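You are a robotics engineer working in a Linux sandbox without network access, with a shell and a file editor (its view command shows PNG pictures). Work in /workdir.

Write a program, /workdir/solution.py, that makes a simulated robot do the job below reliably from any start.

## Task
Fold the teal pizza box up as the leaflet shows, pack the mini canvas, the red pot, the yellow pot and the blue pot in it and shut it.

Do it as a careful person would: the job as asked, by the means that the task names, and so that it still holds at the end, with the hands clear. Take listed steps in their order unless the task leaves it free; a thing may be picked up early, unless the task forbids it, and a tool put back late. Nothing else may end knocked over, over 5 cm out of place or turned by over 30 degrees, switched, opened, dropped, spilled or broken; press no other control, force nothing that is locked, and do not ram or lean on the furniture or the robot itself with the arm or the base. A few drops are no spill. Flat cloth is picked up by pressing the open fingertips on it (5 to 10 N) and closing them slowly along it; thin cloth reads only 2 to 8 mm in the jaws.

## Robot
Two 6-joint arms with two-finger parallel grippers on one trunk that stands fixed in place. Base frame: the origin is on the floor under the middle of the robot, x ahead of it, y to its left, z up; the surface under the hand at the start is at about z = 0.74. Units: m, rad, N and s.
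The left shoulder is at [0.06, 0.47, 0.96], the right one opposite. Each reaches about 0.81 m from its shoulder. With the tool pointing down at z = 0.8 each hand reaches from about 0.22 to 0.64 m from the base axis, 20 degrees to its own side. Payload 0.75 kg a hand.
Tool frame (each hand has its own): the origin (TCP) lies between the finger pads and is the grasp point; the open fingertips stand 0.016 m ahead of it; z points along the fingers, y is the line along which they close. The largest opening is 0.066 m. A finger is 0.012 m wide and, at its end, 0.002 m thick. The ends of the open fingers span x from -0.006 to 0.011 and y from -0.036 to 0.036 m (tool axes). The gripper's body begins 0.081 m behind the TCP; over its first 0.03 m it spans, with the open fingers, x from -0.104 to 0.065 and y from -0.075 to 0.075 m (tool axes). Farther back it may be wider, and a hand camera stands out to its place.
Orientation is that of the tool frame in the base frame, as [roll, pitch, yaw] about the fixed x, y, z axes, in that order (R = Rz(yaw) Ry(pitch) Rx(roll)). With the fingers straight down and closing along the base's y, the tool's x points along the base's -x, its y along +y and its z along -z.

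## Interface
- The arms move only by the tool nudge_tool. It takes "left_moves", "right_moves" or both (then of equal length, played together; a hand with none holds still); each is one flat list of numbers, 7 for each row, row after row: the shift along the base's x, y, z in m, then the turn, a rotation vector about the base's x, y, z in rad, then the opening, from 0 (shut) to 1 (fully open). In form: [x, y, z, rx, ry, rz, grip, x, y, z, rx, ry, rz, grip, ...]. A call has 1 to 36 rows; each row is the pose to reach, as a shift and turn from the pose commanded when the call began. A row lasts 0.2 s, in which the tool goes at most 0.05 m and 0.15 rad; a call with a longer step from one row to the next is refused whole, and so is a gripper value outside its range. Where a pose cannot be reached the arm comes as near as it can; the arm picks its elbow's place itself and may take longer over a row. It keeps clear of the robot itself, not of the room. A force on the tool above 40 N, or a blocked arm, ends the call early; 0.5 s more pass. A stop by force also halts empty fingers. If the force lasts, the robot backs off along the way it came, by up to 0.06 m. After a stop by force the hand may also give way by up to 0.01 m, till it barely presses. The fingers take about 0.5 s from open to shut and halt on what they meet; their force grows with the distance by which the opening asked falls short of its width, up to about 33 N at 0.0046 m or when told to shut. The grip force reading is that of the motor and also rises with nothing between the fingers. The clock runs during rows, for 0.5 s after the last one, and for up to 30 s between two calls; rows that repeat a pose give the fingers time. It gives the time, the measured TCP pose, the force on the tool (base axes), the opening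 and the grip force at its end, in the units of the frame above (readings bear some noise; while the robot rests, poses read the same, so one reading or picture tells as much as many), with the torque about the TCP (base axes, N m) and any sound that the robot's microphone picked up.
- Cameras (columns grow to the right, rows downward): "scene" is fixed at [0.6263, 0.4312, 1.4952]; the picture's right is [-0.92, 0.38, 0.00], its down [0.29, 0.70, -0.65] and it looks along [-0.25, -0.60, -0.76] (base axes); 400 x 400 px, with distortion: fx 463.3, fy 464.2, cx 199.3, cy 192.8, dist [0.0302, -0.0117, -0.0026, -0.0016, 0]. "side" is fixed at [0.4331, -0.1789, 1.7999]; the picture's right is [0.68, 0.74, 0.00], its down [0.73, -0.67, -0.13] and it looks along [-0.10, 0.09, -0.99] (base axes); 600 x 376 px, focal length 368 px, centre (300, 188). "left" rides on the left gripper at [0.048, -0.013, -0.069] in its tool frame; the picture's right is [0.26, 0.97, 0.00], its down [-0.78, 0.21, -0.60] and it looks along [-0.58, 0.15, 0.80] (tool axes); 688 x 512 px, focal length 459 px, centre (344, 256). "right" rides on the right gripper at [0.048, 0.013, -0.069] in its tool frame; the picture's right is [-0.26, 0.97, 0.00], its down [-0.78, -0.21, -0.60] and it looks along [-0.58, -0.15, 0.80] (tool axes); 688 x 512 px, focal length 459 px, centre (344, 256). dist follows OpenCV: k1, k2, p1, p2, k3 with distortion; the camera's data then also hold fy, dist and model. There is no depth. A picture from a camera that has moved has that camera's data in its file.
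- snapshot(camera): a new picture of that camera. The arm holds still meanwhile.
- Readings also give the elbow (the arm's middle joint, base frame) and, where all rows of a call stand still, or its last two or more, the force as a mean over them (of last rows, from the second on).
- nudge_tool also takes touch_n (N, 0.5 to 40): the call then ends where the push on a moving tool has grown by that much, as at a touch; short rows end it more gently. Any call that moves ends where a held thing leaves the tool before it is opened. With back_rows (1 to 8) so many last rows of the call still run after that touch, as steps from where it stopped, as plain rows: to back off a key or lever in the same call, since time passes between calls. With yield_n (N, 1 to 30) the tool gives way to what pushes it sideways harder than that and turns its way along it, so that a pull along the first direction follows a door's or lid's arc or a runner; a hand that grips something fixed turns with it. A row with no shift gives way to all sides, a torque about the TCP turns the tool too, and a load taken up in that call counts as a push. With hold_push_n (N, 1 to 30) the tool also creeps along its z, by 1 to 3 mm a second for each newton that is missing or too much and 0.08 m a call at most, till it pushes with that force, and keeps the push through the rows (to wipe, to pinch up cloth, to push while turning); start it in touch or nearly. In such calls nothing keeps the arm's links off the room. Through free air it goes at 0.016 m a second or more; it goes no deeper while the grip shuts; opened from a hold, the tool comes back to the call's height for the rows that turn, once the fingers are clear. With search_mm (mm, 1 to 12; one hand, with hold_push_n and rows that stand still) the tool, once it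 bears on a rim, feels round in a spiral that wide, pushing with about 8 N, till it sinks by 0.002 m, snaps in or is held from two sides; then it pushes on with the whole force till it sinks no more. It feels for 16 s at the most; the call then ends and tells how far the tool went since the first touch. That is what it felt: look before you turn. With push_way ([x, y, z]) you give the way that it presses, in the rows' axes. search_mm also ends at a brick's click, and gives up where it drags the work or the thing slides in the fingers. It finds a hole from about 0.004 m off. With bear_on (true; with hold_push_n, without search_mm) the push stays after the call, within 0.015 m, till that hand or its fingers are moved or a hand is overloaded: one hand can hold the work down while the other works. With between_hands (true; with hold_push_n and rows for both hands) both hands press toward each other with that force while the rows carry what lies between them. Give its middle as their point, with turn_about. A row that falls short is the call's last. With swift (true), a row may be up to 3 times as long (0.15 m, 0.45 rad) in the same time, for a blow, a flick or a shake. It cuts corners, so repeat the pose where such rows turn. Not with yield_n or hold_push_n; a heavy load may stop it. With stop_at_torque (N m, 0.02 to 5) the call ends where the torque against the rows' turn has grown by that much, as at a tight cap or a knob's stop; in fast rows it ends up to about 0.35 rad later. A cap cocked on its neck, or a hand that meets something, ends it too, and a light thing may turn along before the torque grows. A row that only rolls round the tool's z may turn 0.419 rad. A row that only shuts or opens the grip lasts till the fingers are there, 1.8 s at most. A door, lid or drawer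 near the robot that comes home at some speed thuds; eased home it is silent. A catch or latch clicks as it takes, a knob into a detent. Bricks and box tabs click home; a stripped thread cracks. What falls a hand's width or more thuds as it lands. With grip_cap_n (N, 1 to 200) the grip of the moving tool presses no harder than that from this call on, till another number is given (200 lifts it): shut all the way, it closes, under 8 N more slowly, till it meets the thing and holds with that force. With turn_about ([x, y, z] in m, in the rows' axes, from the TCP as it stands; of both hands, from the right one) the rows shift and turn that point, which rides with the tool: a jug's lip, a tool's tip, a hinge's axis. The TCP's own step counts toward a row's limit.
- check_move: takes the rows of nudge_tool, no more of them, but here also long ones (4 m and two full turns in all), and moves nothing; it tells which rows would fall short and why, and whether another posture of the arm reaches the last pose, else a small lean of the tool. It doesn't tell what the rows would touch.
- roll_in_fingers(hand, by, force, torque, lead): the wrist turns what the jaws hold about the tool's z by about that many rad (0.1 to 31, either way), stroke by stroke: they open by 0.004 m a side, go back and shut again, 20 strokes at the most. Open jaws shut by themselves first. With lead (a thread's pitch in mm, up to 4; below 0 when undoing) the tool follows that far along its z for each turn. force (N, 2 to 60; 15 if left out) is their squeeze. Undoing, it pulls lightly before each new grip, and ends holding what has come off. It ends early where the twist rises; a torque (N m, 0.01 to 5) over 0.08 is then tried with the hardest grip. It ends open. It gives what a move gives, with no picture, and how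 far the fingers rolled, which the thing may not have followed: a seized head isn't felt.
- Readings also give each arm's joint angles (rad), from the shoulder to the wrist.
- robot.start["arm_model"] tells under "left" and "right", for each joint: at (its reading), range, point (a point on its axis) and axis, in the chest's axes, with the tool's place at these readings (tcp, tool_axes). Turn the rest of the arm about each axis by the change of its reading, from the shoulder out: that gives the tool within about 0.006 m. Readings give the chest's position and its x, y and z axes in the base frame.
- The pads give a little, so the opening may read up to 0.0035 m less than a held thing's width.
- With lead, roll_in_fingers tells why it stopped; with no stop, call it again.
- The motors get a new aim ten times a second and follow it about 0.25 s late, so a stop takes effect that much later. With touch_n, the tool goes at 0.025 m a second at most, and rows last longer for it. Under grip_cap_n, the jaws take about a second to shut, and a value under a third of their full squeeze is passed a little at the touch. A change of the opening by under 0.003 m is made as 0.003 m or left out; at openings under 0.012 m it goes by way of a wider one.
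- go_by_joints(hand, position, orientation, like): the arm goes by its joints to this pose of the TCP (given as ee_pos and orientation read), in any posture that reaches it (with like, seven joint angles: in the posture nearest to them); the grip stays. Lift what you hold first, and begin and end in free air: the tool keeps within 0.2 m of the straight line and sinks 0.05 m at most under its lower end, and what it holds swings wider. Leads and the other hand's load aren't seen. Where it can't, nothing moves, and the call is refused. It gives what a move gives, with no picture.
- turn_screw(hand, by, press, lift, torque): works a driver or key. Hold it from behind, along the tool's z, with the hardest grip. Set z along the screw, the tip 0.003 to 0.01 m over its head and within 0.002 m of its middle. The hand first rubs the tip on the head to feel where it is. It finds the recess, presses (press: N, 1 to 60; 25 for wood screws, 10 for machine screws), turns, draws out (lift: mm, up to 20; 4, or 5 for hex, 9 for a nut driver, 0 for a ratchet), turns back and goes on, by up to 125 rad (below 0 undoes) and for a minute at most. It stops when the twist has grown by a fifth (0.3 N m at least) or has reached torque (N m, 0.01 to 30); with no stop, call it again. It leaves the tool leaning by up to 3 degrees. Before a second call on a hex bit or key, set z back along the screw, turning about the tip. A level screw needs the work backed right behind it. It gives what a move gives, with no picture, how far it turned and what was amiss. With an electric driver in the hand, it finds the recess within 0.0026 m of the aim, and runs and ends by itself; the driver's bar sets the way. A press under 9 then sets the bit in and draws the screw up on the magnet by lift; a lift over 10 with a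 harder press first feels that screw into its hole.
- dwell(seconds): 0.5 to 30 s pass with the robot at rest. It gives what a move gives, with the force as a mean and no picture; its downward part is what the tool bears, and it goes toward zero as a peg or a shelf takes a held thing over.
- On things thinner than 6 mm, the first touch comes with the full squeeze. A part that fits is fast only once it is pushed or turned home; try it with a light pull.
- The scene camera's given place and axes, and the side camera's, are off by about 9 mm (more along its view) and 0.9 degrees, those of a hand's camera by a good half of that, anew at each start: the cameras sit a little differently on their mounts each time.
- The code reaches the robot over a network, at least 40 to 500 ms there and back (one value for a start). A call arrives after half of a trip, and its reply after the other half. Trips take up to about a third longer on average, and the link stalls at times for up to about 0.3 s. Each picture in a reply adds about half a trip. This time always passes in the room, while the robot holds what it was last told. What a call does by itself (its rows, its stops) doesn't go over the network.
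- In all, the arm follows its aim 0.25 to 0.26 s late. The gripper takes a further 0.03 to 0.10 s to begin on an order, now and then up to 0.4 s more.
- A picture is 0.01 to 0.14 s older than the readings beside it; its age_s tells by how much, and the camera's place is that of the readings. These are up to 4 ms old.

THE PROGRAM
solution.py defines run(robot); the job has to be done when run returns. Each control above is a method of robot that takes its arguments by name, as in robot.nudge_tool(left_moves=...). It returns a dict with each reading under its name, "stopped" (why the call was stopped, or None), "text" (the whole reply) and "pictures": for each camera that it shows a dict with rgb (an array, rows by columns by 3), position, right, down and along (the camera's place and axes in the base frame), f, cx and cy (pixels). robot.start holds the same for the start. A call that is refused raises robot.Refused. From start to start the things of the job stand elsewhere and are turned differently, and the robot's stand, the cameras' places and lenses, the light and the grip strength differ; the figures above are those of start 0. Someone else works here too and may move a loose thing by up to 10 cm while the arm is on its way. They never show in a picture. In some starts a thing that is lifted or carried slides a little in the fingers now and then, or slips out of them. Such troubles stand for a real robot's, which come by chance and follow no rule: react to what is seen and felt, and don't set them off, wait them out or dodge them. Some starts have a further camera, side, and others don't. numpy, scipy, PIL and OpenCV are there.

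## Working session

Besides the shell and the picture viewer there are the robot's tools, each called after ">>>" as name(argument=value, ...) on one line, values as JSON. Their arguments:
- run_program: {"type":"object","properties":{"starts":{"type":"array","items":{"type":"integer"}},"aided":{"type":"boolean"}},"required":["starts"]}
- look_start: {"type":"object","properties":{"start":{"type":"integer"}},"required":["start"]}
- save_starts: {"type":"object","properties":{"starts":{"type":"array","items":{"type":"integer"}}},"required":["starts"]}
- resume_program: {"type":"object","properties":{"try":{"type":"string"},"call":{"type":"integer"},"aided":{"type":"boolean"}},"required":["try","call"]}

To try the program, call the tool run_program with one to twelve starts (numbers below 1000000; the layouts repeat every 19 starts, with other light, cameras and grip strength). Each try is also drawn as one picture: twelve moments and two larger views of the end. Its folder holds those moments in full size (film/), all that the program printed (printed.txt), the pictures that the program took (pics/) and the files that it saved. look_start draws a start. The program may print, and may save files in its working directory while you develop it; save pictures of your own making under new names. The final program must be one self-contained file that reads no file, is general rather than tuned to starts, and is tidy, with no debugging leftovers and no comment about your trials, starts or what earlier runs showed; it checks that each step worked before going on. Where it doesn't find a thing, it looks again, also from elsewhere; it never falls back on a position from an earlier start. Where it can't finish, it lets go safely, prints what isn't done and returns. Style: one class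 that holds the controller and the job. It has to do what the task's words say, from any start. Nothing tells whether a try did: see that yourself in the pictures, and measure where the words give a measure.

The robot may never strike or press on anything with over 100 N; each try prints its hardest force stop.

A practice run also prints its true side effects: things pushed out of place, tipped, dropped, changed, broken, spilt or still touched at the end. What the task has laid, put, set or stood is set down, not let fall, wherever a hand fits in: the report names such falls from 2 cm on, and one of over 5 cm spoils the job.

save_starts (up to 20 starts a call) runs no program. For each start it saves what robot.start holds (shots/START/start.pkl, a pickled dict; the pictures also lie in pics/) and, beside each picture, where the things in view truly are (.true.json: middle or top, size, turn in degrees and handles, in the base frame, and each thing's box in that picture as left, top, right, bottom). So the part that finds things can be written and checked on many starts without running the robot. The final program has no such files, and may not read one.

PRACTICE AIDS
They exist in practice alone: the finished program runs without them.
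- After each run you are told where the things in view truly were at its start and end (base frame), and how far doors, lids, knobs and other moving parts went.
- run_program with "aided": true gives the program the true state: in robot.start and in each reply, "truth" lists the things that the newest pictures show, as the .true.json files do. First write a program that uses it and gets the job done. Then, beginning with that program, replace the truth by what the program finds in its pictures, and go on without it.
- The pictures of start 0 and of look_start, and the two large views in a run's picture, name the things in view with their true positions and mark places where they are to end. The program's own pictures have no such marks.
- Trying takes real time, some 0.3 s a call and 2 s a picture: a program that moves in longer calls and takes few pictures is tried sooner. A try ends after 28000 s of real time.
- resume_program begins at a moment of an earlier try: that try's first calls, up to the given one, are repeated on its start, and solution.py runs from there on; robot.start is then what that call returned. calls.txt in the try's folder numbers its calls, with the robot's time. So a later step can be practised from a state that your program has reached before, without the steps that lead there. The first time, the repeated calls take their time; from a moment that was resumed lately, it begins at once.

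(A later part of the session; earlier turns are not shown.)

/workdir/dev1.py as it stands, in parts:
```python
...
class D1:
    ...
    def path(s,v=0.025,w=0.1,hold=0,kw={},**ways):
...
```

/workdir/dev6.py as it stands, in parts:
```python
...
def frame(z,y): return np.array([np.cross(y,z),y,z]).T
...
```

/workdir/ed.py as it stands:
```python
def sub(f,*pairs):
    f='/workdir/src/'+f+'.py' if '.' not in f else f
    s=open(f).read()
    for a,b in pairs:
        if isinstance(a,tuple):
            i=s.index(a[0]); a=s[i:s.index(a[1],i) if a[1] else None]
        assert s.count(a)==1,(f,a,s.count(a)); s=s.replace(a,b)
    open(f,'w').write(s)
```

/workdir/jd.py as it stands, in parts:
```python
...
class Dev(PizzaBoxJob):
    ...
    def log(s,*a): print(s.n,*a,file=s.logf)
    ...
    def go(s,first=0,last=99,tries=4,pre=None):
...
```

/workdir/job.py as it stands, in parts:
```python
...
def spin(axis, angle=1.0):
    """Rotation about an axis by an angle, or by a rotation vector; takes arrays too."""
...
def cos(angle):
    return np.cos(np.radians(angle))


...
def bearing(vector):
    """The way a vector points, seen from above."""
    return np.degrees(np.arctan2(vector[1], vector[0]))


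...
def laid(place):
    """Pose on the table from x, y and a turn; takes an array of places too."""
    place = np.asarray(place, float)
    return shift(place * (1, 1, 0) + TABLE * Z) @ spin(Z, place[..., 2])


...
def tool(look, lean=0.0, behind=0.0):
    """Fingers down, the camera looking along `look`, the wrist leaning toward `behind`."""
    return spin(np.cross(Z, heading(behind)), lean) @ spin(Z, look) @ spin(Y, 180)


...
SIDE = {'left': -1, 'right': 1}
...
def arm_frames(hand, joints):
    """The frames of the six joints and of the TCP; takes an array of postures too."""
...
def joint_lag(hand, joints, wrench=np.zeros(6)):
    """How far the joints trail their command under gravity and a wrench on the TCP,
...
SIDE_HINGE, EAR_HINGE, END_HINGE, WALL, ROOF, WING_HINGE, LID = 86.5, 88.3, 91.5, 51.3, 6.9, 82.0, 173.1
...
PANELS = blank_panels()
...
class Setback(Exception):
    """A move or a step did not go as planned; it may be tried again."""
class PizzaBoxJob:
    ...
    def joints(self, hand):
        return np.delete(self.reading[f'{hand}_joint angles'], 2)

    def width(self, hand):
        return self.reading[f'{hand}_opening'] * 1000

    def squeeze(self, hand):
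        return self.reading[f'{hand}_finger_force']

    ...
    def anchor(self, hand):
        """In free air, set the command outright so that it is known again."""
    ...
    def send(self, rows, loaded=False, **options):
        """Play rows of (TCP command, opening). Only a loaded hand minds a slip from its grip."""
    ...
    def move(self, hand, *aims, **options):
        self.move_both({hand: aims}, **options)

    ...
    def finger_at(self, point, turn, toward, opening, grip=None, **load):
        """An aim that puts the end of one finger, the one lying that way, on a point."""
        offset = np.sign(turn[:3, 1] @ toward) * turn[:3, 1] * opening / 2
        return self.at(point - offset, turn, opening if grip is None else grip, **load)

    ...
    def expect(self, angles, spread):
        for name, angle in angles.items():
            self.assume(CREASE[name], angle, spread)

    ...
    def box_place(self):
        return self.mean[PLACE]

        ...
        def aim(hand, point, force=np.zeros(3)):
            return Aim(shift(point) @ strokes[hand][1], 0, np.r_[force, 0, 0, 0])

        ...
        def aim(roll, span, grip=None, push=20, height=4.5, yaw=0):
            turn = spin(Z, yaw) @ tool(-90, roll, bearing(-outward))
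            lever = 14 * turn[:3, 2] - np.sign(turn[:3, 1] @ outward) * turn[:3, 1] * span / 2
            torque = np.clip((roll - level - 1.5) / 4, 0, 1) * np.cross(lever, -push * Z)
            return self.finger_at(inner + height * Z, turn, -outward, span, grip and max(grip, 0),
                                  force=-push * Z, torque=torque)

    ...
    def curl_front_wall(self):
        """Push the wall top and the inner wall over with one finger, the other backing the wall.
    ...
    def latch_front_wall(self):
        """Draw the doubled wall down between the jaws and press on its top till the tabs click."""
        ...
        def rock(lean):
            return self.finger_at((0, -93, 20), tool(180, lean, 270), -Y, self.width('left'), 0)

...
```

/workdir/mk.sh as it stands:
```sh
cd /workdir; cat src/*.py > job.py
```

```bash
cd /workdir && python - <<'EOF'
from ed import sub
sub('b_ctrl',
(("            elif 'held thing' in stopped","    def batch"),
"""            elif 'held thing' in stopped and not loaded and restarts < 8:
                for hand, arm in self.arms.items():
                    wanted, arm.sent, arm.adrift = arm.sent, self.unloaded(hand, self.joints(hand)), True
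                    if hand not in rows:
                        self.send({hand: [(wanted, arm.opening)]})
                row = re.search(r'row (\\d+)', stopped)
                done += max(ends[min(int(row.group(1)), len(ends)) - 1] - 1, 0) if row else 0
                restarts += 1
            else:
                for hand in SIDE:
                    self.lose_track(hand)
                raise Setback(stopped)

"""),
("""    def lose_track(self, hand):
        \"\"\"Carry on from the readings: at the start and after a stop the command isn't known.\"\"\"
""","""    def unloaded(self, hand, joints):
        \"\"\"The command under which the joints rest at these readings.\"\"\"
        return arm_frames(hand, joints + joint_lag(hand, joints)[0])[-1]

    def lose_track(self, hand):
        \"\"\"Carry on from the readings: at the start and after any stop the command isn't known.\"\"\"
"""),
("arm.sent = arm_frames(hand, arm.joints + joint_lag(hand, arm.joints)[0])[-1]","arm.sent = self.unloaded(hand, arm.joints)"),
("tcp = arm_frames(hand, arm.joints + joint_lag(hand, arm.joints)[0])[-1]","tcp = self.unloaded(hand, arm.joints)"))
sub('f_fold',
("""(-43, 60, 24, 54, 0.5, 4), (-47, 42, 10, 46, 0, 4), (-58, 26, 0, 36, 0, 3), (-68, 21, 0, 26, 0, 1),
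                    (-75, 20, 0, 19)):""","""(-42, 60, 24, 55, 0.5, 4), (-49, 44, 10, 44, 1, 4), (-58, 34, 0, 34, 1, 3), (-66, 30, 0, 26, 0, 1.5),
                    (-73, 27, 0, 20)):"""),
(("        def rock(lean):","        self.move('left', aim(-87.5, 12, 0), aim(-87.5, 12, 30), wait=2)"),
"""        def rock(height, lean, push=0):
            return self.finger_at((0, -93, height), tool(180, lean, 270), -Y, self.width('left'), 0, force=-push * Z)

        self.sounds = ''
        for _ in range(3):
            for height in (25, 17, 15, 15, 15):
                self.move('left', rock(height, 0, 10 * (height < 25)), wait=2, step=5, grip_cap_n=7)
                self.move('left', rock(height, 0), wait=3, grip_cap_n=CAP)
                if self.width('left') < 13:
                    break
                self.move('left', rock(height, 14), wait=2, turn=4)
                if self.width('left') < 14:
                    break
            if not 6 < self.width('left') < 15:
                raise Setback('the front wall is not in the jaws')
            self.move('left', aim(-87.5, 22, 0), wait=2)
            self.move('left', aim(-87.5, 18, 0, 10), aim(-87.5, 14, 0, 16), aim(-87.5, 11, 0, 16),
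                      step=4, wait=2, grip_cap_n=14)
            if self.width('left') < 9.6:
                break
            self.move('left', aim(-87.5, 14, 0), aim(-87.5, 14, 20), aim(-87.5, 25, 20))
"""),
("{'front wall': 89.5, 'wall top': 82, 'inner wall': 97}, 1)","{'front wall': 89.5, 'wall top': 89, 'inner wall': 90.5}, 1)\n        self.expect({f'{side} {part}': 89.5 for side in SIDE for part in ('side', 'front ear')}, 1)"))
EOF
sh mk.sh
cat > solution.py <<'EOF'
import os,sys; sys.path.insert(0,'/workdir')
os.environ['OMP_NUM_THREADS']=os.environ['OPENBLAS_NUM_THREADS']='1'
from jd import *
job.CAP=16
def run(robot):
    s=Dev(robot,(66,93,294)); s.arms['right'].busy=True; s.anchor('left')
    s.go(7,7,tries=1,pre=lambda:(s.curl_front_wall(),s.latch_front_wall()))
EOF
cat > lg.sh <<'EOF'
#!/bin/sh
# lg.sh rundir from to [pattern]
grep -v "peer\|rise" runs/$1*/log.txt | awk -v a=$2 -v b=$3 '$1>=a && $1<=b' | grep -E "${4:-.}" | sed -E 's/ (Rs|Ls|Rfe|Lfe)=(8[5-9]|9[0-9])//g; s/ (Rbe|Lbe)=(-[0-9]+|88|89|90)//g; s/   m / /; s/ +/ /g; s/\[ /[/g; s/_front_wall//' | cut -c1-${W:-150}
EOF
chmod +x lg.sh
```

```text
(no output)
```

>>> resume_program(try="066_start93", call=294, aided=true)

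```text
start 93: the program ran to its end; ended at 631 s after 50 calls; force stops 0; side effects: none; picture: runs/069_start93/film.png
truly, at the start (base frame, m): teal pizza box middle [0.408, -0.032, 0.741], turned 177.0 degrees; mini canvas middle [0.551, 0.341, 0.749], turned -136.0 degrees; teal pizza box inside top [0.408, -0.034, 0.743], turned 177.0 degrees; red pot middle [0.433, 0.311, 0.75], turned -96.0 degrees; yellow pot middle [0.379, 0.222, 0.75], turned -60.0 degrees; blue pot middle [0.285, 0.218, 0.75], turned -122.0 degrees; teal pizza box right side middle [0.296, -0.026, 0.741], turned to 0.0 degrees (shut 90.0, open 0.0); teal pizza box right front ear middle [0.303, 0.091, 0.741], turned to -0.0 degrees (shut 90.0, open 0.0); teal pizza box right back ear middle [0.289, -0.142, 0.741], turned to 0.0 degrees (shut 90.0, open 0.0); teal pizza box front wall middle [0.415, 0.085, 0.741], turned to -0.0 degrees (shut 90.0, open 0.0); teal pizza box back wall middle [0.401, -0.15, 0.741], turned to -0.0 degrees (shut 90.0, open 0.0); teal pizza box wall top middle [0.416, 0.113, 0.741], turned to -0.0 degrees (shut 90.0, open 0.0); teal pizza box inner wall middle [0.418, 0.142, 0.741], turned to 0.0 degrees (shut 90.0, open 0.0); teal pizza box left side middle [0.52, -0.039, 0.741], turned to 0.0 degrees (shut 90.0, open 0.0); teal pizza box right lid wing middle [0.292, -0.259, 0.741], turned to 0.0 degrees (shut 90.0, open 0.0); teal pizza box left front ear middle [0.527, 0.078, 0.741], turned to -0.0 degrees (shut 90.0, open 0.0)
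truly, at the end (base frame, m): teal pizza box middle [0.375, -0.04, 0.742], turned 179.0 degrees; mini canvas middle [0.551, 0.341, 0.749], turned -136.0 degrees; teal pizza box inside top [0.375, -0.042, 0.743], turned 179.0 degrees; red pot middle [0.433, 0.311, 0.75], turned -96.0 degrees; yellow pot middle [0.379, 0.222, 0.75], turned -60.0 degrees; blue pot middle [0.285, 0.218, 0.75], turned -122.0 degrees; teal pizza box right lid wing middle [0.268, -0.27, 0.742], turned to 0.2 degrees (shut 90.0, open 0.0); teal pizza box right back ear middle [0.282, -0.155, 0.767], turned to -7.4 degrees (shut 90.0, open 0.0); teal pizza box lid middle [0.37, -0.269, 0.741], turned to 0.0 degrees (shut 90.0, open 0.0); teal pizza box lid flap middle [0.368, -0.377, 0.742], turned to 0.0 degrees (shut 90.0, open 0.0); teal pizza box back wall middle [0.373, -0.157, 0.742], turned to -0.0 degrees (shut 90.0, open 0.0); teal pizza box left back ear middle [0.464, -0.158, 0.767], turned to -8.5 degrees (shut 90.0, open 0.0); teal pizza box left lid wing middle [0.472, -0.275, 0.742], turned to 0.3 degrees (shut 90.0, open 0.0); teal pizza box wall top middle [0.377, 0.049, 0.793], turned to 87.1 degrees (shut 90.0, open 0.0); teal pizza box right front ear middle [0.32, 0.05, 0.767], turned to 89.6 degrees (shut 90.0, open 0.0); teal pizza box front wall middle [0.377, 0.052, 0.767], turned to 89.4 degrees (shut 90.0, open 0.0)
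truly, parts that move: teal pizza box right side turns from 90 (shut) to 0 (open) degrees: 0 at the start, 0 to 90.1 on the way, 89.1 at the end; teal pizza box right front ear turns from 90 (shut) to 0 (open) degrees: -0 at the start, -0 to 96.7 on the way, 89.6 at the end; teal pizza box right back ear turns from 90 (shut) to 0 (open) degrees: 0 at the start, -7.5 to 0 on the way, -7.4 at the end; teal pizza box front wall turns from 90 (shut) to 0 (open) degrees: -0 at the start, -0 to 90.8 on the way, 89.4 at the end; teal pizza box back wall turns from 90 (shut) to 0 (open) degrees: -0 at the start, -0.2 to 0.3 on the way, -0 at the end; teal pizza box wall top turns from 90 (shut) to 0 (open) degrees: -0 at the start, -0 to 97.5 on the way, 87.1 at the end; teal pizza box inner wall turns from 90 (shut) to 0 (open) degrees: 0 at the start, 0 to 109.1 on the way, 92 at the end; teal pizza box left side turns from 90 (shut) to 0 (open) degrees: 0 at the start, 0 to 90.1 on the way, 89.1 at the end
[] | 375,-40,179 Rfe=90 Rbe=-7 Lbe=-8 fw=89 top=87
```

```bash
cd /workdir && ./lg.sh 069 0 999
```

```text
297 curl:1588 l[1 -207 46] e[1 1 3] o39.9/0 r[0 55 6] e[0 0 0] o66.0/0 | 375,-40,178 fw=48
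298 curl:1595 l[0 -165 55] e[0 1 2] o50.8/0 r[0 55 6] e[0 0 0] o66.0/0 | 375,-40,178 fw=54
299 curl:1595 l[1 -129 59] e[1 2 1] o65.7/0 r[0 55 6] e[0 0 0] o66.0/0 | 375,-40,178 fw=80 top=2
300 curl:1595 l[2 -98 58] e[2 -4 -3] o65.0/0 r[0 56 6] e[0 1 0] o66.0/0 | 375,-40,178 fw=91 top=22 iw=12
301 curl:1595 l[1 -77 56] e[1 -4 -3] o53.5/0 r[0 56 6] e[0 1 0] o66.0/0 | 376,-40,178 fw=91 top=51 iw=11
302 curl:1595 l[0 -72 46] e[0 -5 -3] o53.8/0 r[0 56 6] e[0 1 0] o66.0/0 | 376,-40,178 fw=91 top=74 iw=15
303 curl:1595 l[0 -72 41] e[0 -1 1] o43.9/0 r[0 56 6] e[0 1 0] o66.0/0 | 376,-40,178 fw=91 top=77 iw=31
304 curl:1595 l[0 -76 36] e[0 -1 2] o34.7/2 r[0 56 6] e[0 1 0] o66.0/0 | 376,-40,178 fw=91 top=90 iw=34
305 curl:1595 l[-1 -79 36] e[-1 0 6] o27.4/7 r[0 56 6] e[0 1 0] o66.0/0 | 376,-40,178 fw=91 top=94 iw=39
306 !! stopped in row 1 (left hand): the held thing left the tool; the commanded pose is now the measured one []
308 curl:1595 l[-2 -82 35] e[-2 1 8] o21.1/3 r[-1 56 6] e[-1 1 0] o66.0/0 | 376,-41,178 fw=90 top=96 iw=50
309 latch:1608 l[-3 -82 31] e[-3 0 6] o19.8/4 r[-1 56 6] e[-1 1 0] o66.0/0 | 376,-41,178 fw=90 top=98 iw=56
310 latch:1609 l[-3 -83 31] e[-3 0 6] o17.5/16 r[-1 56 6] e[-1 1 0] o66.0/0 | 376,-41,178 fw=90 top=97 iw=60
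311 latch:1612 l[-4 -85 33] e[-4 0 6] o15.5/16 r[-1 56 6] e[-1 1 0] o66.0/0 | 376,-41,178 fw=89 top=96 iw=64
312 latch:1608 l[-5 -83 24] e[-5 2 7] o19.8/8 r[0 56 6] e[0 1 0] o66.0/0 | 376,-41,178 fw=89 top=96 iw=64
313 latch:1609 l[-5 -83 25] e[-5 0 8] o19.1/15 r[0 56 6] e[0 1 0] o66.0/0 | 376,-41,178 fw=89 top=96 iw=64
314 latch:1612 l[-5 -83 26] e[-5 0 7] o18.2/15 r[0 56 6] e[0 1 0] o66.0/0 | 376,-41,178 fw=89 top=95 iw=65
315 latch:1608 l[-6 -82 20] e[-6 2 5] o21.5/8 r[0 56 6] e[0 1 0] o66.0/0 | 376,-41,178 fw=89 top=95 iw=65
316 latch:1609 l[-5 -83 19] e[-5 0 4] o20.8/15 r[0 56 6] e[0 1 0] o66.0/0 | 376,-41,178 fw=89 top=95 iw=65
317 latch:1612 l[-5 -84 21] e[-5 -1 4] o19.1/15 r[0 56 6] e[0 1 0] o66.0/0 | 376,-41,178 fw=89 top=92 iw=69
318 latch:1608 l[-5 -83 19] e[-5 1 4] o20.5/8 r[0 56 6] e[0 1 0] o66.0/0 | 376,-41,178 fw=89 top=92 iw=69
319 latch:1609 l[-5 -83 19] e[-5 0 4] o20.1/15 r[0 56 6] e[0 1 0] o66.0/0 | 376,-41,178 fw=89 top=92 iw=70
320 latch:1612 l[-5 -85 21] e[-5 -2 3] o15.8/15 r[0 56 6] e[0 1 0] o66.0/0 | 376,-41,178 fw=89 top=78 iw=90
321 latch:1608 l[-5 -84 19] e[-5 1 4] o16.5/8 r[0 56 6] e[0 1 0] o66.0/0 | 376,-41,178 fw=89 top=78 iw=90
322 latch:1609 l[-5 -84 19] e[-5 0 4] o16.2/16 r[0 56 6] e[0 1 0] o66.0/0 | 376,-41,178 fw=89 top=78 iw=90
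323 latch:1612 l[-5 -86 19] e[-5 -1 2] o13.9/16 r[0 56 6] e[0 1 0] o66.0/0 | 376,-41,178 fw=89 top=70 iw=105
324 latch:1617 l[-3 -88 20] e[-3 -1 -2] o9.6/14 r[-1 56 6] e[-1 1 0] o66.0/0 | 376,-40,179 fw=90 top=70 iw=108
325 latch:1618 l[-4 -88 12] e[-4 -1 1] o9.9/15 r[-1 56 6] e[-1 1 0] o66.0/0 | 376,-40,179 fw=90 top=70 iw=109
326 latch:1622 l[1 -89 23] e[1 -2 -2] o19.5/0 r[-1 56 6] e[-1 1 0] o66.0/0 | 375,-40,179 fw=90 top=75 iw=104
327 latch:1608 l[-1 -88 24] e[-1 -4 -1] o9.9/5 r[-1 56 6] e[-1 1 0] o66.0/0 | 376,-40,179 fw=90 top=77 iw=102
328 latch:1609 l[-1 -89 24] e[-1 -1 -1] o8.6/19 r[-1 56 6] e[-1 1 0] o66.0/0 | 376,-40,179 fw=90 top=78 iw=102
329 latch:1617 l[-1 -88 24] e[-1 -1 2] o8.6/19 r[-1 56 6] e[-1 1 0] o66.0/0 | 376,-40,179 fw=90 top=78 iw=103
330 !! None ['heard: click, click']
330 latch:1618 l[-2 -89 11] e[-2 -1 0] o8.9/14 r[-1 56 6] e[-1 1 0] o66.0/0 | 376,-40,179 fw=90 top=82 iw=98
331 latch:1623 l[2 -91 9] e[2 -4 -3] o29.7/0 r[-1 56 6] e[-1 1 0] o66.0/0 | 376,-40,179 fw=90 top=82 iw=98
332 latch:1624 l[0 -90 73] e[0 -2 -2] o29.7/0 r[-1 56 6] e[-1 1 0] o66.0/0 | 376,-40,179 fw=90 top=82 iw=98
334 latch:1626 r[-1 167 105] e[-1 -3 -5] o66.0/0 | 376,-40,179 fw=90 top=82 iw=98
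335 latch:1627 l[1 -87 60] e[1 -2 -2] o0.0/21 | 376,-40,179 fw=90 top=82 iw=98
337 latch:1629 l[0 -87 55] e[0 -1 1] o0.0/21 | 376,-40,179 fw=90 top=86 iw=93
338 latch:1630 l[1 -86 98] e[1 0 -2] o0.0/21 | 375,-40,179 fw=89 top=87 iw=92
338 STEP 7 locking the front wall t=620 wall=126 cpu=1 | 375,-40,179 fw=89 top=87 iw=92 e(-1,1,-0.4,t-0) Rbe-4
```

```bash
cd /workdir && python - <<'EOF'
from ed import sub
sub('f_fold',
("(-58, 34, 0, 34, 1, 3), (-66, 30, 0, 26, 0, 1.5),\n                    (-73, 27, 0, 20)):","(-58, 30, 0, 35, 1, 3), (-67, 23, 0, 27, 0, 3),\n                    (-73, 19, 0, 21, 0, 3)):"),
("for height in (25, 17, 15, 15, 15):","for height in (17, 14, 13, 13, 13, 13):"),
("rock(height, 0, 10 * (height < 25))","rock(height, 0, 11)"),
("grip_cap_n=CAP","grip_cap_n=24"))
EOF
sh mk.sh
cat > solution.py <<'EOF'
import os,sys; sys.path.insert(0,'/workdir')
os.environ['OMP_NUM_THREADS']=os.environ['OPENBLAS_NUM_THREADS']='1'
from jd import *
def run(robot):
    self=s=Dev(robot,(66,86,138)); name='left side'
    hand, outward = 'right', PANELS[name].outward
    inner = outward * (SIDE_HINGE - 7) + Y * (55 - 15 * outward[0])
    level, wide = -2.5, 65.0
    def aim(roll, span, grip=None, push=20, height=4.5, yaw=0, inward=0):
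        turn = spin(Z, yaw) @ tool(-90, roll, bearing(-outward))
        lever = 14 * turn[:3, 2] - np.sign(turn[:3, 1] @ outward) * turn[:3, 1] * span / 2
        torque = np.clip((roll - level - 1.5) / 4, 0, 1) * np.cross(lever, -push * Z)
        return self.finger_at(inner + height * Z, turn, -outward, span, grip and max(grip, 0), force=-push * Z-inward*outward, torque=torque)
    def arc(start, end, *spans, **load):
        return [aim(roll, *spans, **load) for roll in np.linspace(start, end, int(abs(end - start) / 5) + 2)[1:]]
    for cap,inw,dl in ((10,0,0),(10,3,0),(13,0,0),(13,3,0),(10,0,-1),(13,3,-1),(16,5,-1)):
        roll=level+dl; span=60
        s.log('try',cap,inw,dl)
        self.move(hand, aim(roll, wide), aim(roll, span, span - 9), wait=2, grip_cap_n=cap)
        span=self.width(hand); s.log('  tq',np.round(s.reading['right_torque']@s.frame[:3,:3],2),np.round(s.reading['right_wrist_force']@s.frame[:3,:3],1))
        top=20
        parts = np.linspace(0, 1, top // 5 + 2)[1:]
        spans = span - 7 * (1 - cos(top)) * parts ** 2
        self.move(hand, *(aim(roll + top * part, now, now - 9,inward=inw) for part, now in zip(parts, spans)), turn=4.6)
        if self.squeeze(hand)>3: print('held',cap,inw,dl); break
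        self.move(hand, *[aim(roll + top, span, wide, push=12)] * 2,*arc(roll + top, roll + 8, span, wide, push=12), aim(roll + 8, wide), *arc(roll + 8, level + 1, wide))
EOF
```

```text
(no output)
```

>>> resume_program(try="066_start86", call=138, aided=true)

```text
start 86: the program ran to its end; ended at 304 s after 21 calls; force stops 0; side effects: kit box left side is still touched; picture: runs/070_start86/film.png
truly, at the start (base frame, m): teal pizza box middle [0.311, -0.148, 0.741], turned 113.0 degrees; mini canvas middle [0.627, 0.188, 0.749], turned -86.0 degrees; teal pizza box inside top [0.31, -0.149, 0.743], turned 113.0 degrees; red pot middle [0.498, 0.257, 0.75], turned -38.0 degrees; yellow pot middle [0.311, 0.074, 0.75], turned 130.0 degrees; blue pot middle [0.467, 0.076, 0.75], turned -54.0 degrees; teal pizza box front wall middle [0.419, -0.102, 0.741], turned to -0.0 degrees (shut 90.0, open 0.0); teal pizza box right side middle [0.267, -0.045, 0.741], turned to 0.0 degrees (shut 90.0, open 0.0); teal pizza box wall top middle [0.446, -0.091, 0.741], turned to -0.0 degrees (shut 90.0, open 0.0); teal pizza box right front ear middle [0.375, 0.001, 0.741], turned to -0.0 degrees (shut 90.0, open 0.0); teal pizza box left side middle [0.355, -0.251, 0.741], turned to 0.0 degrees (shut 90.0, open 0.0); teal pizza box back wall middle [0.203, -0.194, 0.741], turned to -0.0 degrees (shut 90.0, open 0.0); teal pizza box inner wall middle [0.472, -0.079, 0.741], turned to 0.0 degrees (shut 90.0, open 0.0); teal pizza box left front ear middle [0.463, -0.205, 0.741], turned to -0.0 degrees (shut 90.0, open 0.0); teal pizza box right back ear middle [0.16, -0.091, 0.741], turned to 0.0 degrees (shut 90.0, open 0.0); teal pizza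 box left back ear middle [0.248, -0.297, 0.741], turned to 0.0 degrees (shut 90.0, open 0.0)
truly, at the end (base frame, m): teal pizza box middle [0.379, -0.049, 0.741], turned 160.0 degrees; mini canvas middle [0.627, 0.188, 0.749], turned -86.0 degrees; teal pizza box inside top [0.379, -0.051, 0.743], turned 160.0 degrees; red pot middle [0.498, 0.257, 0.75], turned -38.0 degrees; yellow pot middle [0.523, 0.17, 0.75], turned 155.0 degrees; blue pot middle [0.566, 0.114, 0.75], turned -44.0 degrees; teal pizza box left side middle [0.485, -0.088, 0.741], turned to 0.1 degrees (shut 90.0, open 0.0); teal pizza box left back ear middle [0.444, -0.197, 0.742], turned to 0.2 degrees (shut 90.0, open 0.0); teal pizza box back wall middle [0.339, -0.159, 0.742], turned to 0.1 degrees (shut 90.0, open 0.0); teal pizza box left front ear middle [0.525, 0.023, 0.742], turned to 0.5 degrees (shut 90.0, open 0.0); teal pizza box left lid wing middle [0.395, -0.303, 0.742], turned to 0.1 degrees (shut 90.0, open 0.0); teal pizza box lid middle [0.3, -0.265, 0.742], turned to -0.1 degrees (shut 90.0, open 0.0); teal pizza box front wall middle [0.42, 0.061, 0.742], turned to 0.3 degrees (shut 90.0, open 0.0); teal pizza box wall top middle [0.429, 0.088, 0.742], turned to -0.0 degrees (shut 90.0, open 0.0); teal pizza box right side middle [0.274, -0.011, 0.742], turned to 0.4 degrees (shut 90.0, open 0.0); teal pizza box right back ear middle [0.234, -0.12, 0.742], turned to 0.2 degrees (shut 90.0, open 0.0)
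truly, parts that move: teal pizza box front wall turns from 90 (shut) to 0 (open) degrees: -0 at the start, -0.1 to 0.4 on the way, 0.3 at the end; teal pizza box right side turns from 90 (shut) to 0 (open) degrees: 0 at the start, 0 to 0.4 on the way, 0.4 at the end; teal pizza box wall top turns from 90 (shut) to 0 (open) degrees: -0 at the start, -0.1 to -0 on the way, -0 at the end; teal pizza box right front ear turns from 90 (shut) to 0 (open) degrees: -0 at the start, -0 to 0.1 on the way, 0.1 at the end; teal pizza box left side turns from 90 (shut) to 0 (open) degrees: 0 at the start, -0.1 to 0.7 on the way, 0.1 at the end; teal pizza box back wall turns from 90 (shut) to 0 (open) degrees: -0 at the start, -0 to 0.2 on the way, 0.1 at the end; teal pizza box inner wall turns from 90 (shut) to 0 (open) degrees: 0 at the start, 0 to 0.2 on the way, 0 at the end; teal pizza box left front ear turns from 90 (shut) to 0 (open) degrees: -0 at the start, -0 to 0.5 on the way, 0.5 at the end
```

```bash
cd /workdir && cut -c1-140 runs/070*/log.txt
```

```text
138 try 10 0 0
139   m run:19 r[-108   71    3] e[ 1  1 -1] o59.4/8 | 405,-65,163 
139   tq [ 0.05 -0.46  0.11] [-6.9 -8.  13.7]
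140   m run:24 r[-103   73   11] e[ 5  3 -3] o50.4/0 | 405,-65,163 
141   m run:26 r[-109   71    3] e[ 3  1 -1] o65.6/2 | 402,-64,163 
141 try 10 3 0
142   m run:19 r[-107   71    3] e[ 2  1 -1] o59.6/8 | 403,-65,163 
142   tq [-0.08 -0.33  0.14] [-3.9 -3.5 14.4]
143   m run:24 r[-96  72  11] e[12  2 -3] o50.2/0 | 402,-61,162 
144   m run:26 r[-102   69    2] e[10 -1 -2] o66.0/3 | 399,-59,162 
144 try 13 0 0
145   m run:19 r[-105   68    3] e[ 5 -2  0] o57.6/10 | 403,-60,162 
145   tq [ 0.14 -0.44  0.1 ] [-5.4 -9.  13.4]
146   m run:24 r[-103   70   11] e[ 4  0 -2] o49.0/0 | 402,-60,162 
147   m run:26 r[-108   70    2] e[ 4  0 -1] o65.6/1 | 398,-60,161 
147 try 13 3 0
148   m run:19 r[-104   70    3] e[ 5  0 -1] o53.6/8 | 400,-60,161 
148   tq [-0.08 -0.21  0.22] [-1.4 -2.8 13.9]
149   m run:24 r[-93  70  10] e[12  0 -3] o44.8/0 | 397,-56,160 
150   m run:26 r[-101   68    2] e[11 -2 -2] o65.8/3 | 393,-54,160 
150 try 10 0 -1
151   m run:19 r[-106   67    3] e[ 4 -3  0] o52.0/4 | 403,-57,160 
151   tq [ 0.08 -0.15  0.05] [-5.6 -8.1 13.5]
152   m run:24 r[-100   68   10] e[ 5 -2 -2] o41.8/0 | 403,-57,160 
153   m run:26 r[-106   69    2] e[ 6 -1 -1] o65.6/2 | 396,-57,160 
153 try 13 3 -1
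154   m run:19 r[-106   69    3] e[ 3 -1  0] o52.4/4 | 402,-58,160 
154   tq [ 0.02 -0.09  0.07] [-4.7 -6.2 14. ]
155   m run:24 r[-92  70   8] e[12  0 -4] o42.4/0 | 395,-56,160 
156   m run:26 r[-101   65    3] e[11 -5  0] o65.6/2 | 387,-55,160 
156 try 16 5 -1
157   m run:19 r[-103   65    2] e[ 7 -5 -1] o52.2/4 | 394,-57,161 
157   tq [-0.13 -0.07 -0.02] [-1.1 -5.2 12.7]
158   m run:24 r[-84  65   9] e[20 -5 -3] o41.6/0 | 384,-51,160 
159   m run:26 r[-92  62   3] e[19 -8 -1] o66.0/3 | 379,-49,160 
```

```bash
cd /workdir && python - <<'EOF'
s=open('solution.py').read()
s=s[:s.index("    for cap,inw,dl")]+'''    off=s.box_place()-s.tb()[:3]
    for cap,push,dl,top,inset in ((13,28,0,15,7),(16,32,.7,15,10),(13,28,-.8,15,10),(7,20,0,15,7),(10,20,0,13,7),(10,20,0,13.5,7),(10,20,0,14,7),(10,20,0,15,7)):
        roll=level+dl; span=53+inset; inner = outward * (SIDE_HINGE - inset) + Y * 70
        self.move(hand,aim(roll,wide,push=0,height=10)); s.frame=laid(s.tb()[:3]+off)
        self.move(hand,aim(roll,wide,push=0,height=10),aim(roll,wide,push=2,height=5),aim(roll,wide,push=push),step=6)
        s.log('try',cap,push,dl,top,inset)
        self.move(hand, aim(roll, span, span - 9,push=push), wait=3, grip_cap_n=cap)
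        span=self.width(hand); s.log('  tq',np.round(s.reading['right_torque']@s.frame[:3,:3],2),np.round(s.reading['right_wrist_force']@s.frame[:3,:3],1))
        for t in (6,10,12,top):
            now=span - 7 * (1 - cos(t))
            self.move(hand,aim(roll+t,now,now-9,push=push),turn=4.6); s.log('    ',t,round(np.degrees(np.arcsin((np.linalg.inv(s.frame)@s.tip(hand))[2,1])),1),s.tr[name]['now'],np.round(s.reading['right_torque']@s.frame[:3,:3],2),np.round(s.reading['right_wrist_force']@s.frame[:3,:3],1))
        if self.squeeze(hand)>3:
            print('held',cap,push,dl,top); span=self.width(hand)
            self.move(hand, *arc(roll + top, roll+4, span, span - 9),*(aim(roll+4, now, push=12) for now in np.linspace(span, wide, 4)[1:]),*arc(roll+4, level + 1, wide))
            s.log('rest',s.tr[name]['now'])
            if s.tr[name]['now']>2: break
        else: self.move(hand, *[aim(roll + top, span, wide, push=12)] * 2,*arc(roll + top, roll + 8, span, wide, push=12), aim(roll + 8, wide), *arc(roll + 8, level + 1, wide))
'''
open('solution.py','w').write(s)
EOF
```

```text
(no output)
```

>>> resume_program(try="066_start86", call=138, aided=true)

```text
start 86: the program ran to its end; ended at 375 s after 64 calls; force stops 0; side effects: kit box is still touched; picture: runs/071_start86/film.png
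truly, at the start (base frame, m): teal pizza box middle [0.311, -0.148, 0.741], turned 113.0 degrees; mini canvas middle [0.627, 0.188, 0.749], turned -86.0 degrees; teal pizza box inside top [0.31, -0.149, 0.743], turned 113.0 degrees; red pot middle [0.498, 0.257, 0.75], turned -38.0 degrees; yellow pot middle [0.311, 0.074, 0.75], turned 130.0 degrees; blue pot middle [0.467, 0.076, 0.75], turned -54.0 degrees; teal pizza box front wall middle [0.419, -0.102, 0.741], turned to -0.0 degrees (shut 90.0, open 0.0); teal pizza box right side middle [0.267, -0.045, 0.741], turned to 0.0 degrees (shut 90.0, open 0.0); teal pizza box wall top middle [0.446, -0.091, 0.741], turned to -0.0 degrees (shut 90.0, open 0.0); teal pizza box right front ear middle [0.375, 0.001, 0.741], turned to -0.0 degrees (shut 90.0, open 0.0); teal pizza box left side middle [0.355, -0.251, 0.741], turned to 0.0 degrees (shut 90.0, open 0.0); teal pizza box back wall middle [0.203, -0.194, 0.741], turned to -0.0 degrees (shut 90.0, open 0.0); teal pizza box inner wall middle [0.472, -0.079, 0.741], turned to 0.0 degrees (shut 90.0, open 0.0); teal pizza box left front ear middle [0.463, -0.205, 0.741], turned to -0.0 degrees (shut 90.0, open 0.0); teal pizza box right back ear middle [0.16, -0.091, 0.741], turned to 0.0 degrees (shut 90.0, open 0.0); teal pizza box left back ear middle [0.248, -0.297, 0.741], turned to 0.0 degrees (shut 90.0, open 0.0)
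truly, at the end (base frame, m): teal pizza box middle [0.381, -0.066, 0.741], turned 163.0 degrees; mini canvas middle [0.627, 0.188, 0.749], turned -86.0 degrees; teal pizza box inside top [0.38, -0.067, 0.743], turned 163.0 degrees; red pot middle [0.498, 0.257, 0.75], turned -38.0 degrees; yellow pot middle [0.523, 0.17, 0.75], turned 155.0 degrees; blue pot middle [0.566, 0.114, 0.75], turned -44.0 degrees; teal pizza box left back ear middle [0.453, -0.21, 0.742], turned to 0.4 degrees (shut 90.0, open 0.0); teal pizza box left side middle [0.488, -0.099, 0.742], turned to 0.2 degrees (shut 90.0, open 0.0); teal pizza box back wall middle [0.346, -0.178, 0.741], turned to 0.1 degrees (shut 90.0, open 0.0); teal pizza box left lid wing middle [0.409, -0.318, 0.742], turned to 0.0 degrees (shut 90.0, open 0.0); teal pizza box left front ear middle [0.522, 0.013, 0.742], turned to 0.0 degrees (shut 90.0, open 0.0); teal pizza box lid middle [0.313, -0.285, 0.742], turned to -0.1 degrees (shut 90.0, open 0.0); teal pizza box front wall middle [0.415, 0.046, 0.742], turned to 0.3 degrees (shut 90.0, open 0.0); teal pizza box right back ear middle [0.239, -0.144, 0.742], turned to 0.1 degrees (shut 90.0, open 0.0); teal pizza box right side middle [0.273, -0.033, 0.742], turned to 0.2 degrees (shut 90.0, open 0.0); teal pizza box wall top middle [0.424, 0.074, 0.742], turned to -0.0 degrees (shut 90.0, open 0.0)
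truly, parts that move: teal pizza box front wall turns from 90 (shut) to 0 (open) degrees: -0 at the start, -0 to 0.4 on the way, 0.3 at the end; teal pizza box right side turns from 90 (shut) to 0 (open) degrees: 0 at the start, 0 to 0.2 on the way, 0.2 at the end; teal pizza box wall top turns from 90 (shut) to 0 (open) degrees: -0 at the start, -0 to -0 on the way, -0 at the end; teal pizza box right front ear turns from 90 (shut) to 0 (open) degrees: -0 at the start, -0 to -0 on the way, -0 at the end; teal pizza box left side turns from 90 (shut) to 0 (open) degrees: 0 at the start, 0 to 12.9 on the way, 0.2 at the end; teal pizza box back wall turns from 90 (shut) to 0 (open) degrees: -0 at the start, -0 to 0.3 on the way, 0.1 at the end; teal pizza box inner wall turns from 90 (shut) to 0 (open) degrees: 0 at the start, 0 to 0 on the way, 0 at the end; teal pizza box left front ear turns from 90 (shut) to 0 (open) degrees: -0 at the start, -0 to 0.1 on the way, 0 at the end
```

```bash
cd /workdir && grep -v "o6[56]\.[0-9]/" runs/071*/log.txt | sed -E 's/   m run:[0-9]+//; s/ +/ /g' | cut -c1-90 | paste -sd' ' | sed -E 's/ [0-9]+ try/\ntry/g; s/\| [0-9]+,-[0-9]+,[0-9]+//g; s/Ls=[0-9]+//g' | cut -c1-900
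```

```text
140 try 13 28 0 15 7 141 r[-109 71 3] e[1 1 0] o54.8/11   141 tq [-0.1 -0.33 0.11] [-2.8 -1. 20.2] 142 r[-109 70 7] e[-2 0 0] o54.6/13   142 6 -4.7 7.3 [-0.09 -0.69 -0.15] [-6.5 -8.9 18.1] 143 r[-108 71 8] e[-1 1 -1] o54.4/12   143 10 -7.9 10.6 [ 0.06 -0.64 0.22] [-8.5 -9.7 15.9] 144 r[-104 72 8] e[ 2 2 -1] o45.2/0   144 12 -9.1 0.3 [ 0.08 -0.47 0.1 ] [-5. -6. 18.9] 145 r[-103 72 8] e[ 3 2 -2] o45.0/0   145 15 -11.2 0.3 [ 0.05 -0.42 0.12] [-7.7 -6. 18. ]
try 16 32 0.7 15 10 149 r[-106 72 2] e[ 2 2 -1] o59.6/17   149 tq [ 0.06 -0.94 -0.07] [-7.5 -8.5 24.8] 150 r[-105 72 6] e[ 1 2 -1] o59.2/16   150 6 -4.8 8.4 [ 0.03 -1.09 -0.29] [-4.6 -7. 25.2] 151 r[-105 71 8] e[ 1 1 -1] o59.0/15   151 10 -8.2 12.1 [ 0.11 -0.97 0.17] [-5.5 -6.6 23.3] 152 r[-102 71 9] e[ 4 1 -1] o52.8/0   152 12 -9.4 0.2 [ 0.09 -0.68 0.1 ] [-5.3 -6.1 22.9] 153 r[-101 72 9] e[ 5 2 -3] o48.8/0   153 15 -11.3 0.2 [ 0.11 -0.64 0.17] [-4.5 -5. 23.5] 156 r[-110 72 2] e[-1 2 0] o64.2/0  
try 13 28 -0.8 15 10 157 r[-110 72 3] e[-2 2 0] o58.0/10   157 tq [-0. -0.69 0.14] [-4.3 -4.5 21. ] 158 r[-109 73 5] e[-4 3 -1] o57.8/12   158 6 -3.8 7.5 [-0.03 -0.78 -0.31] [-5.5 -7.6 18.8] 159 r[-108 72 7] e[-3 2 -1] o57.6/12   159 10 -7.2 11.5 [ 0.05 -0.69 0.18] [-7.4 -7.7 18.2] 160 r[-108 73 8] e[-3 3 -1] o57.4/12   160 12 -8.9 12.9 [ 0.07 -0.72 0.25] [-9. -9.1 18. ] 161 r[-104 73 8] e[ 1 3 -2] o48.2/0   161 15 -10.7 0.1 [ 0.06 -0.46 0.05] [-5.9 -4.6 18.4] 163 r[-111 70 7] e[ 1 0 -2] o64.6/0   164 r[-111 70 3] e[1 0 0] o64.0/0  
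try 7 20 0 15 7 165 r[-108 70 3] e[1 0 0] o56.8/8   165 tq [-0.26 -0.26 0.06] [ 2.6 2.5 11.6] 166 r[-107 70 6] e[1 0 0] o56.8/7   166 6 -4.0 6.9 [-0.01 -0.64 -0.23] [-5.6 -7.7 12.3] 167 r[-105 71 7] e[ 3 1 -1] o50.4/0   167 10 -7.2 0.1 [ 0.03 -0.4 0. ] [-5.7 -6. 12.4] 168 r[-102 71 7] e[ 5 1 -2] o47.2/0   168 12 -8.9 0.1 [ 0.05 -0.4 0.08] [-3.7 -6.7 12. ] 169 r[-103 71 9] e[ 4 1 -2] o47.0/0   169 15 -11.2 0.1 [ 0.11 -0.39 0.07] [-5.3 -6. 12.4] 171 r[-112 71 8] e[ 0 1 -1] o64.8/0   172 r[-113 71 2] e[-1 1 -1] o64.8/0  
try 10 20 0 13 7 173 r[-109 71 3] e[1 1 0] o55.6/8   173 tq [-0.09 -0.11 0.01] [ 2.4 3.3 12.4] 174 r[-108 70 6] e[-1 0 0] o55.2/8   174 6 -4.2 7.2 [ 0.04 -0.64 -0.06] [-4.7 -5.6 13.8] 175 r[-108 71 8] e[-1 1 0] o55.2/8   175 10 -7.7 11.0 [-0.06 -0.54 0.17] [-6.3 -7.2 11.5] 176 r[-104 72 7] e[ 3 2 -2] o47.8/0   176 12 -9.0 0.1 [ 0.04 -0.39 -0.01] [-5.5 -6.4 12.4] 177 r[-104 71 8] e[ 3 1 -1] o46.2/0   177 13 -10.0 0.1 [ 0.07 -0.39 0.06] [-4.4 -6.8 12.5]
try 10 20 0 13.5 7 181 r[-107 71 2] e[ 3 1 -1] o58.2/8   181 tq [-0.08 -0.19 -0.04] [-1.1 -1.8 11.5] 182 r[-107 71 6] e[1 1 0] o58.0/8   182 6 -4.1 7.5 [-0.14 -0.6 -0.18] [-4.4 -6.4 12.4] 183 r[-107 71 8] e[ 2 1 -1] o57.8/8   183 10 -7.6 11.6 [ 0.11 -0.51 0.13] [-4.5 -6.6 11.7] 184 r[-105 71 8] e[ 3 1 -1] o54.4/0   184 12 -8.8 0.1 [ 0.1 -0.48 0.06] [-3.1 -5.2 13.1] 185 r[-102 71 8] e[ 5 1 -2] o47.8/0   185 13.5 -10.0 0.1 [ 0.16 -0.49 0.11] [-4. -5.8 12.7] 187 r[-111 71 6] e[ 1 1 -3] o64.6/0   188 r[-112 71 2] e[ 0 1 -1] o64.6/0  
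try 10 20 0 14 7 189 r[-109 71 3] e[1 1 0] o55.6/8   189 tq [-0.08 -0.09 0.07] [ 2.3 1.8 12.4] 190 r[-107 72 5] e[ 0 2 -1] o55.6/8   190 6 -3.9 6.7 [-0.03 -0.65 -0.19] [-4.4 -5.5 13. ] 191 r[-104 72 6] e[ 3 2 -2] o48.8/0   191 10 -7.3 0.2 [ 0.01 -0.39 0.05] [-4. -4.8 12.8] 192 r[-103 72 8] e[ 4 2 -2] o45.6/0   192 12 -8.9 0.2 [ 0.09 -0.38 0.12] [-5.2 -6.3 12.2] 193 r[-104 72 8] e[ 3 2 -2] o45.6/0   193 14 -10.4 0.2 [ 0.11 -0.43 0.15] [-4.9 -4.6 13.5]
try 10 20 0 15 7 197 r[-108 70 3] e[1 0 0] o56.2/8   197 tq [ 0.09 -0.54 -0.03] [-4.6 -5.6 14.9] 198 r[-108 70 6] e[0 0 0] o56.0/8   198 6 -4.2 7.4 [ 0.01 -0.6 -0.23] [-3.1 -6.7 12.8] 199 r[-106 71 7] e[ 1 1 -1] o56.0/8   199 10 -7.6 11.4 [ 0.04 -0.57 0.08] [-7.3 -8.2 11.5] 200 r[-104 71 8] e[ 4 1 -1] o49.6/0   200 12 -9.0 0.1 [ 0.07 -0.46 0.04] [-4.3 -5.6 13.7] 201 r[-102 71 8] e[ 5 1 -2] o46.0/0   201 15 -11.6 0.1 [ 0.06 -0.4 0.05] [-4.7 -5.6 12.6]
```

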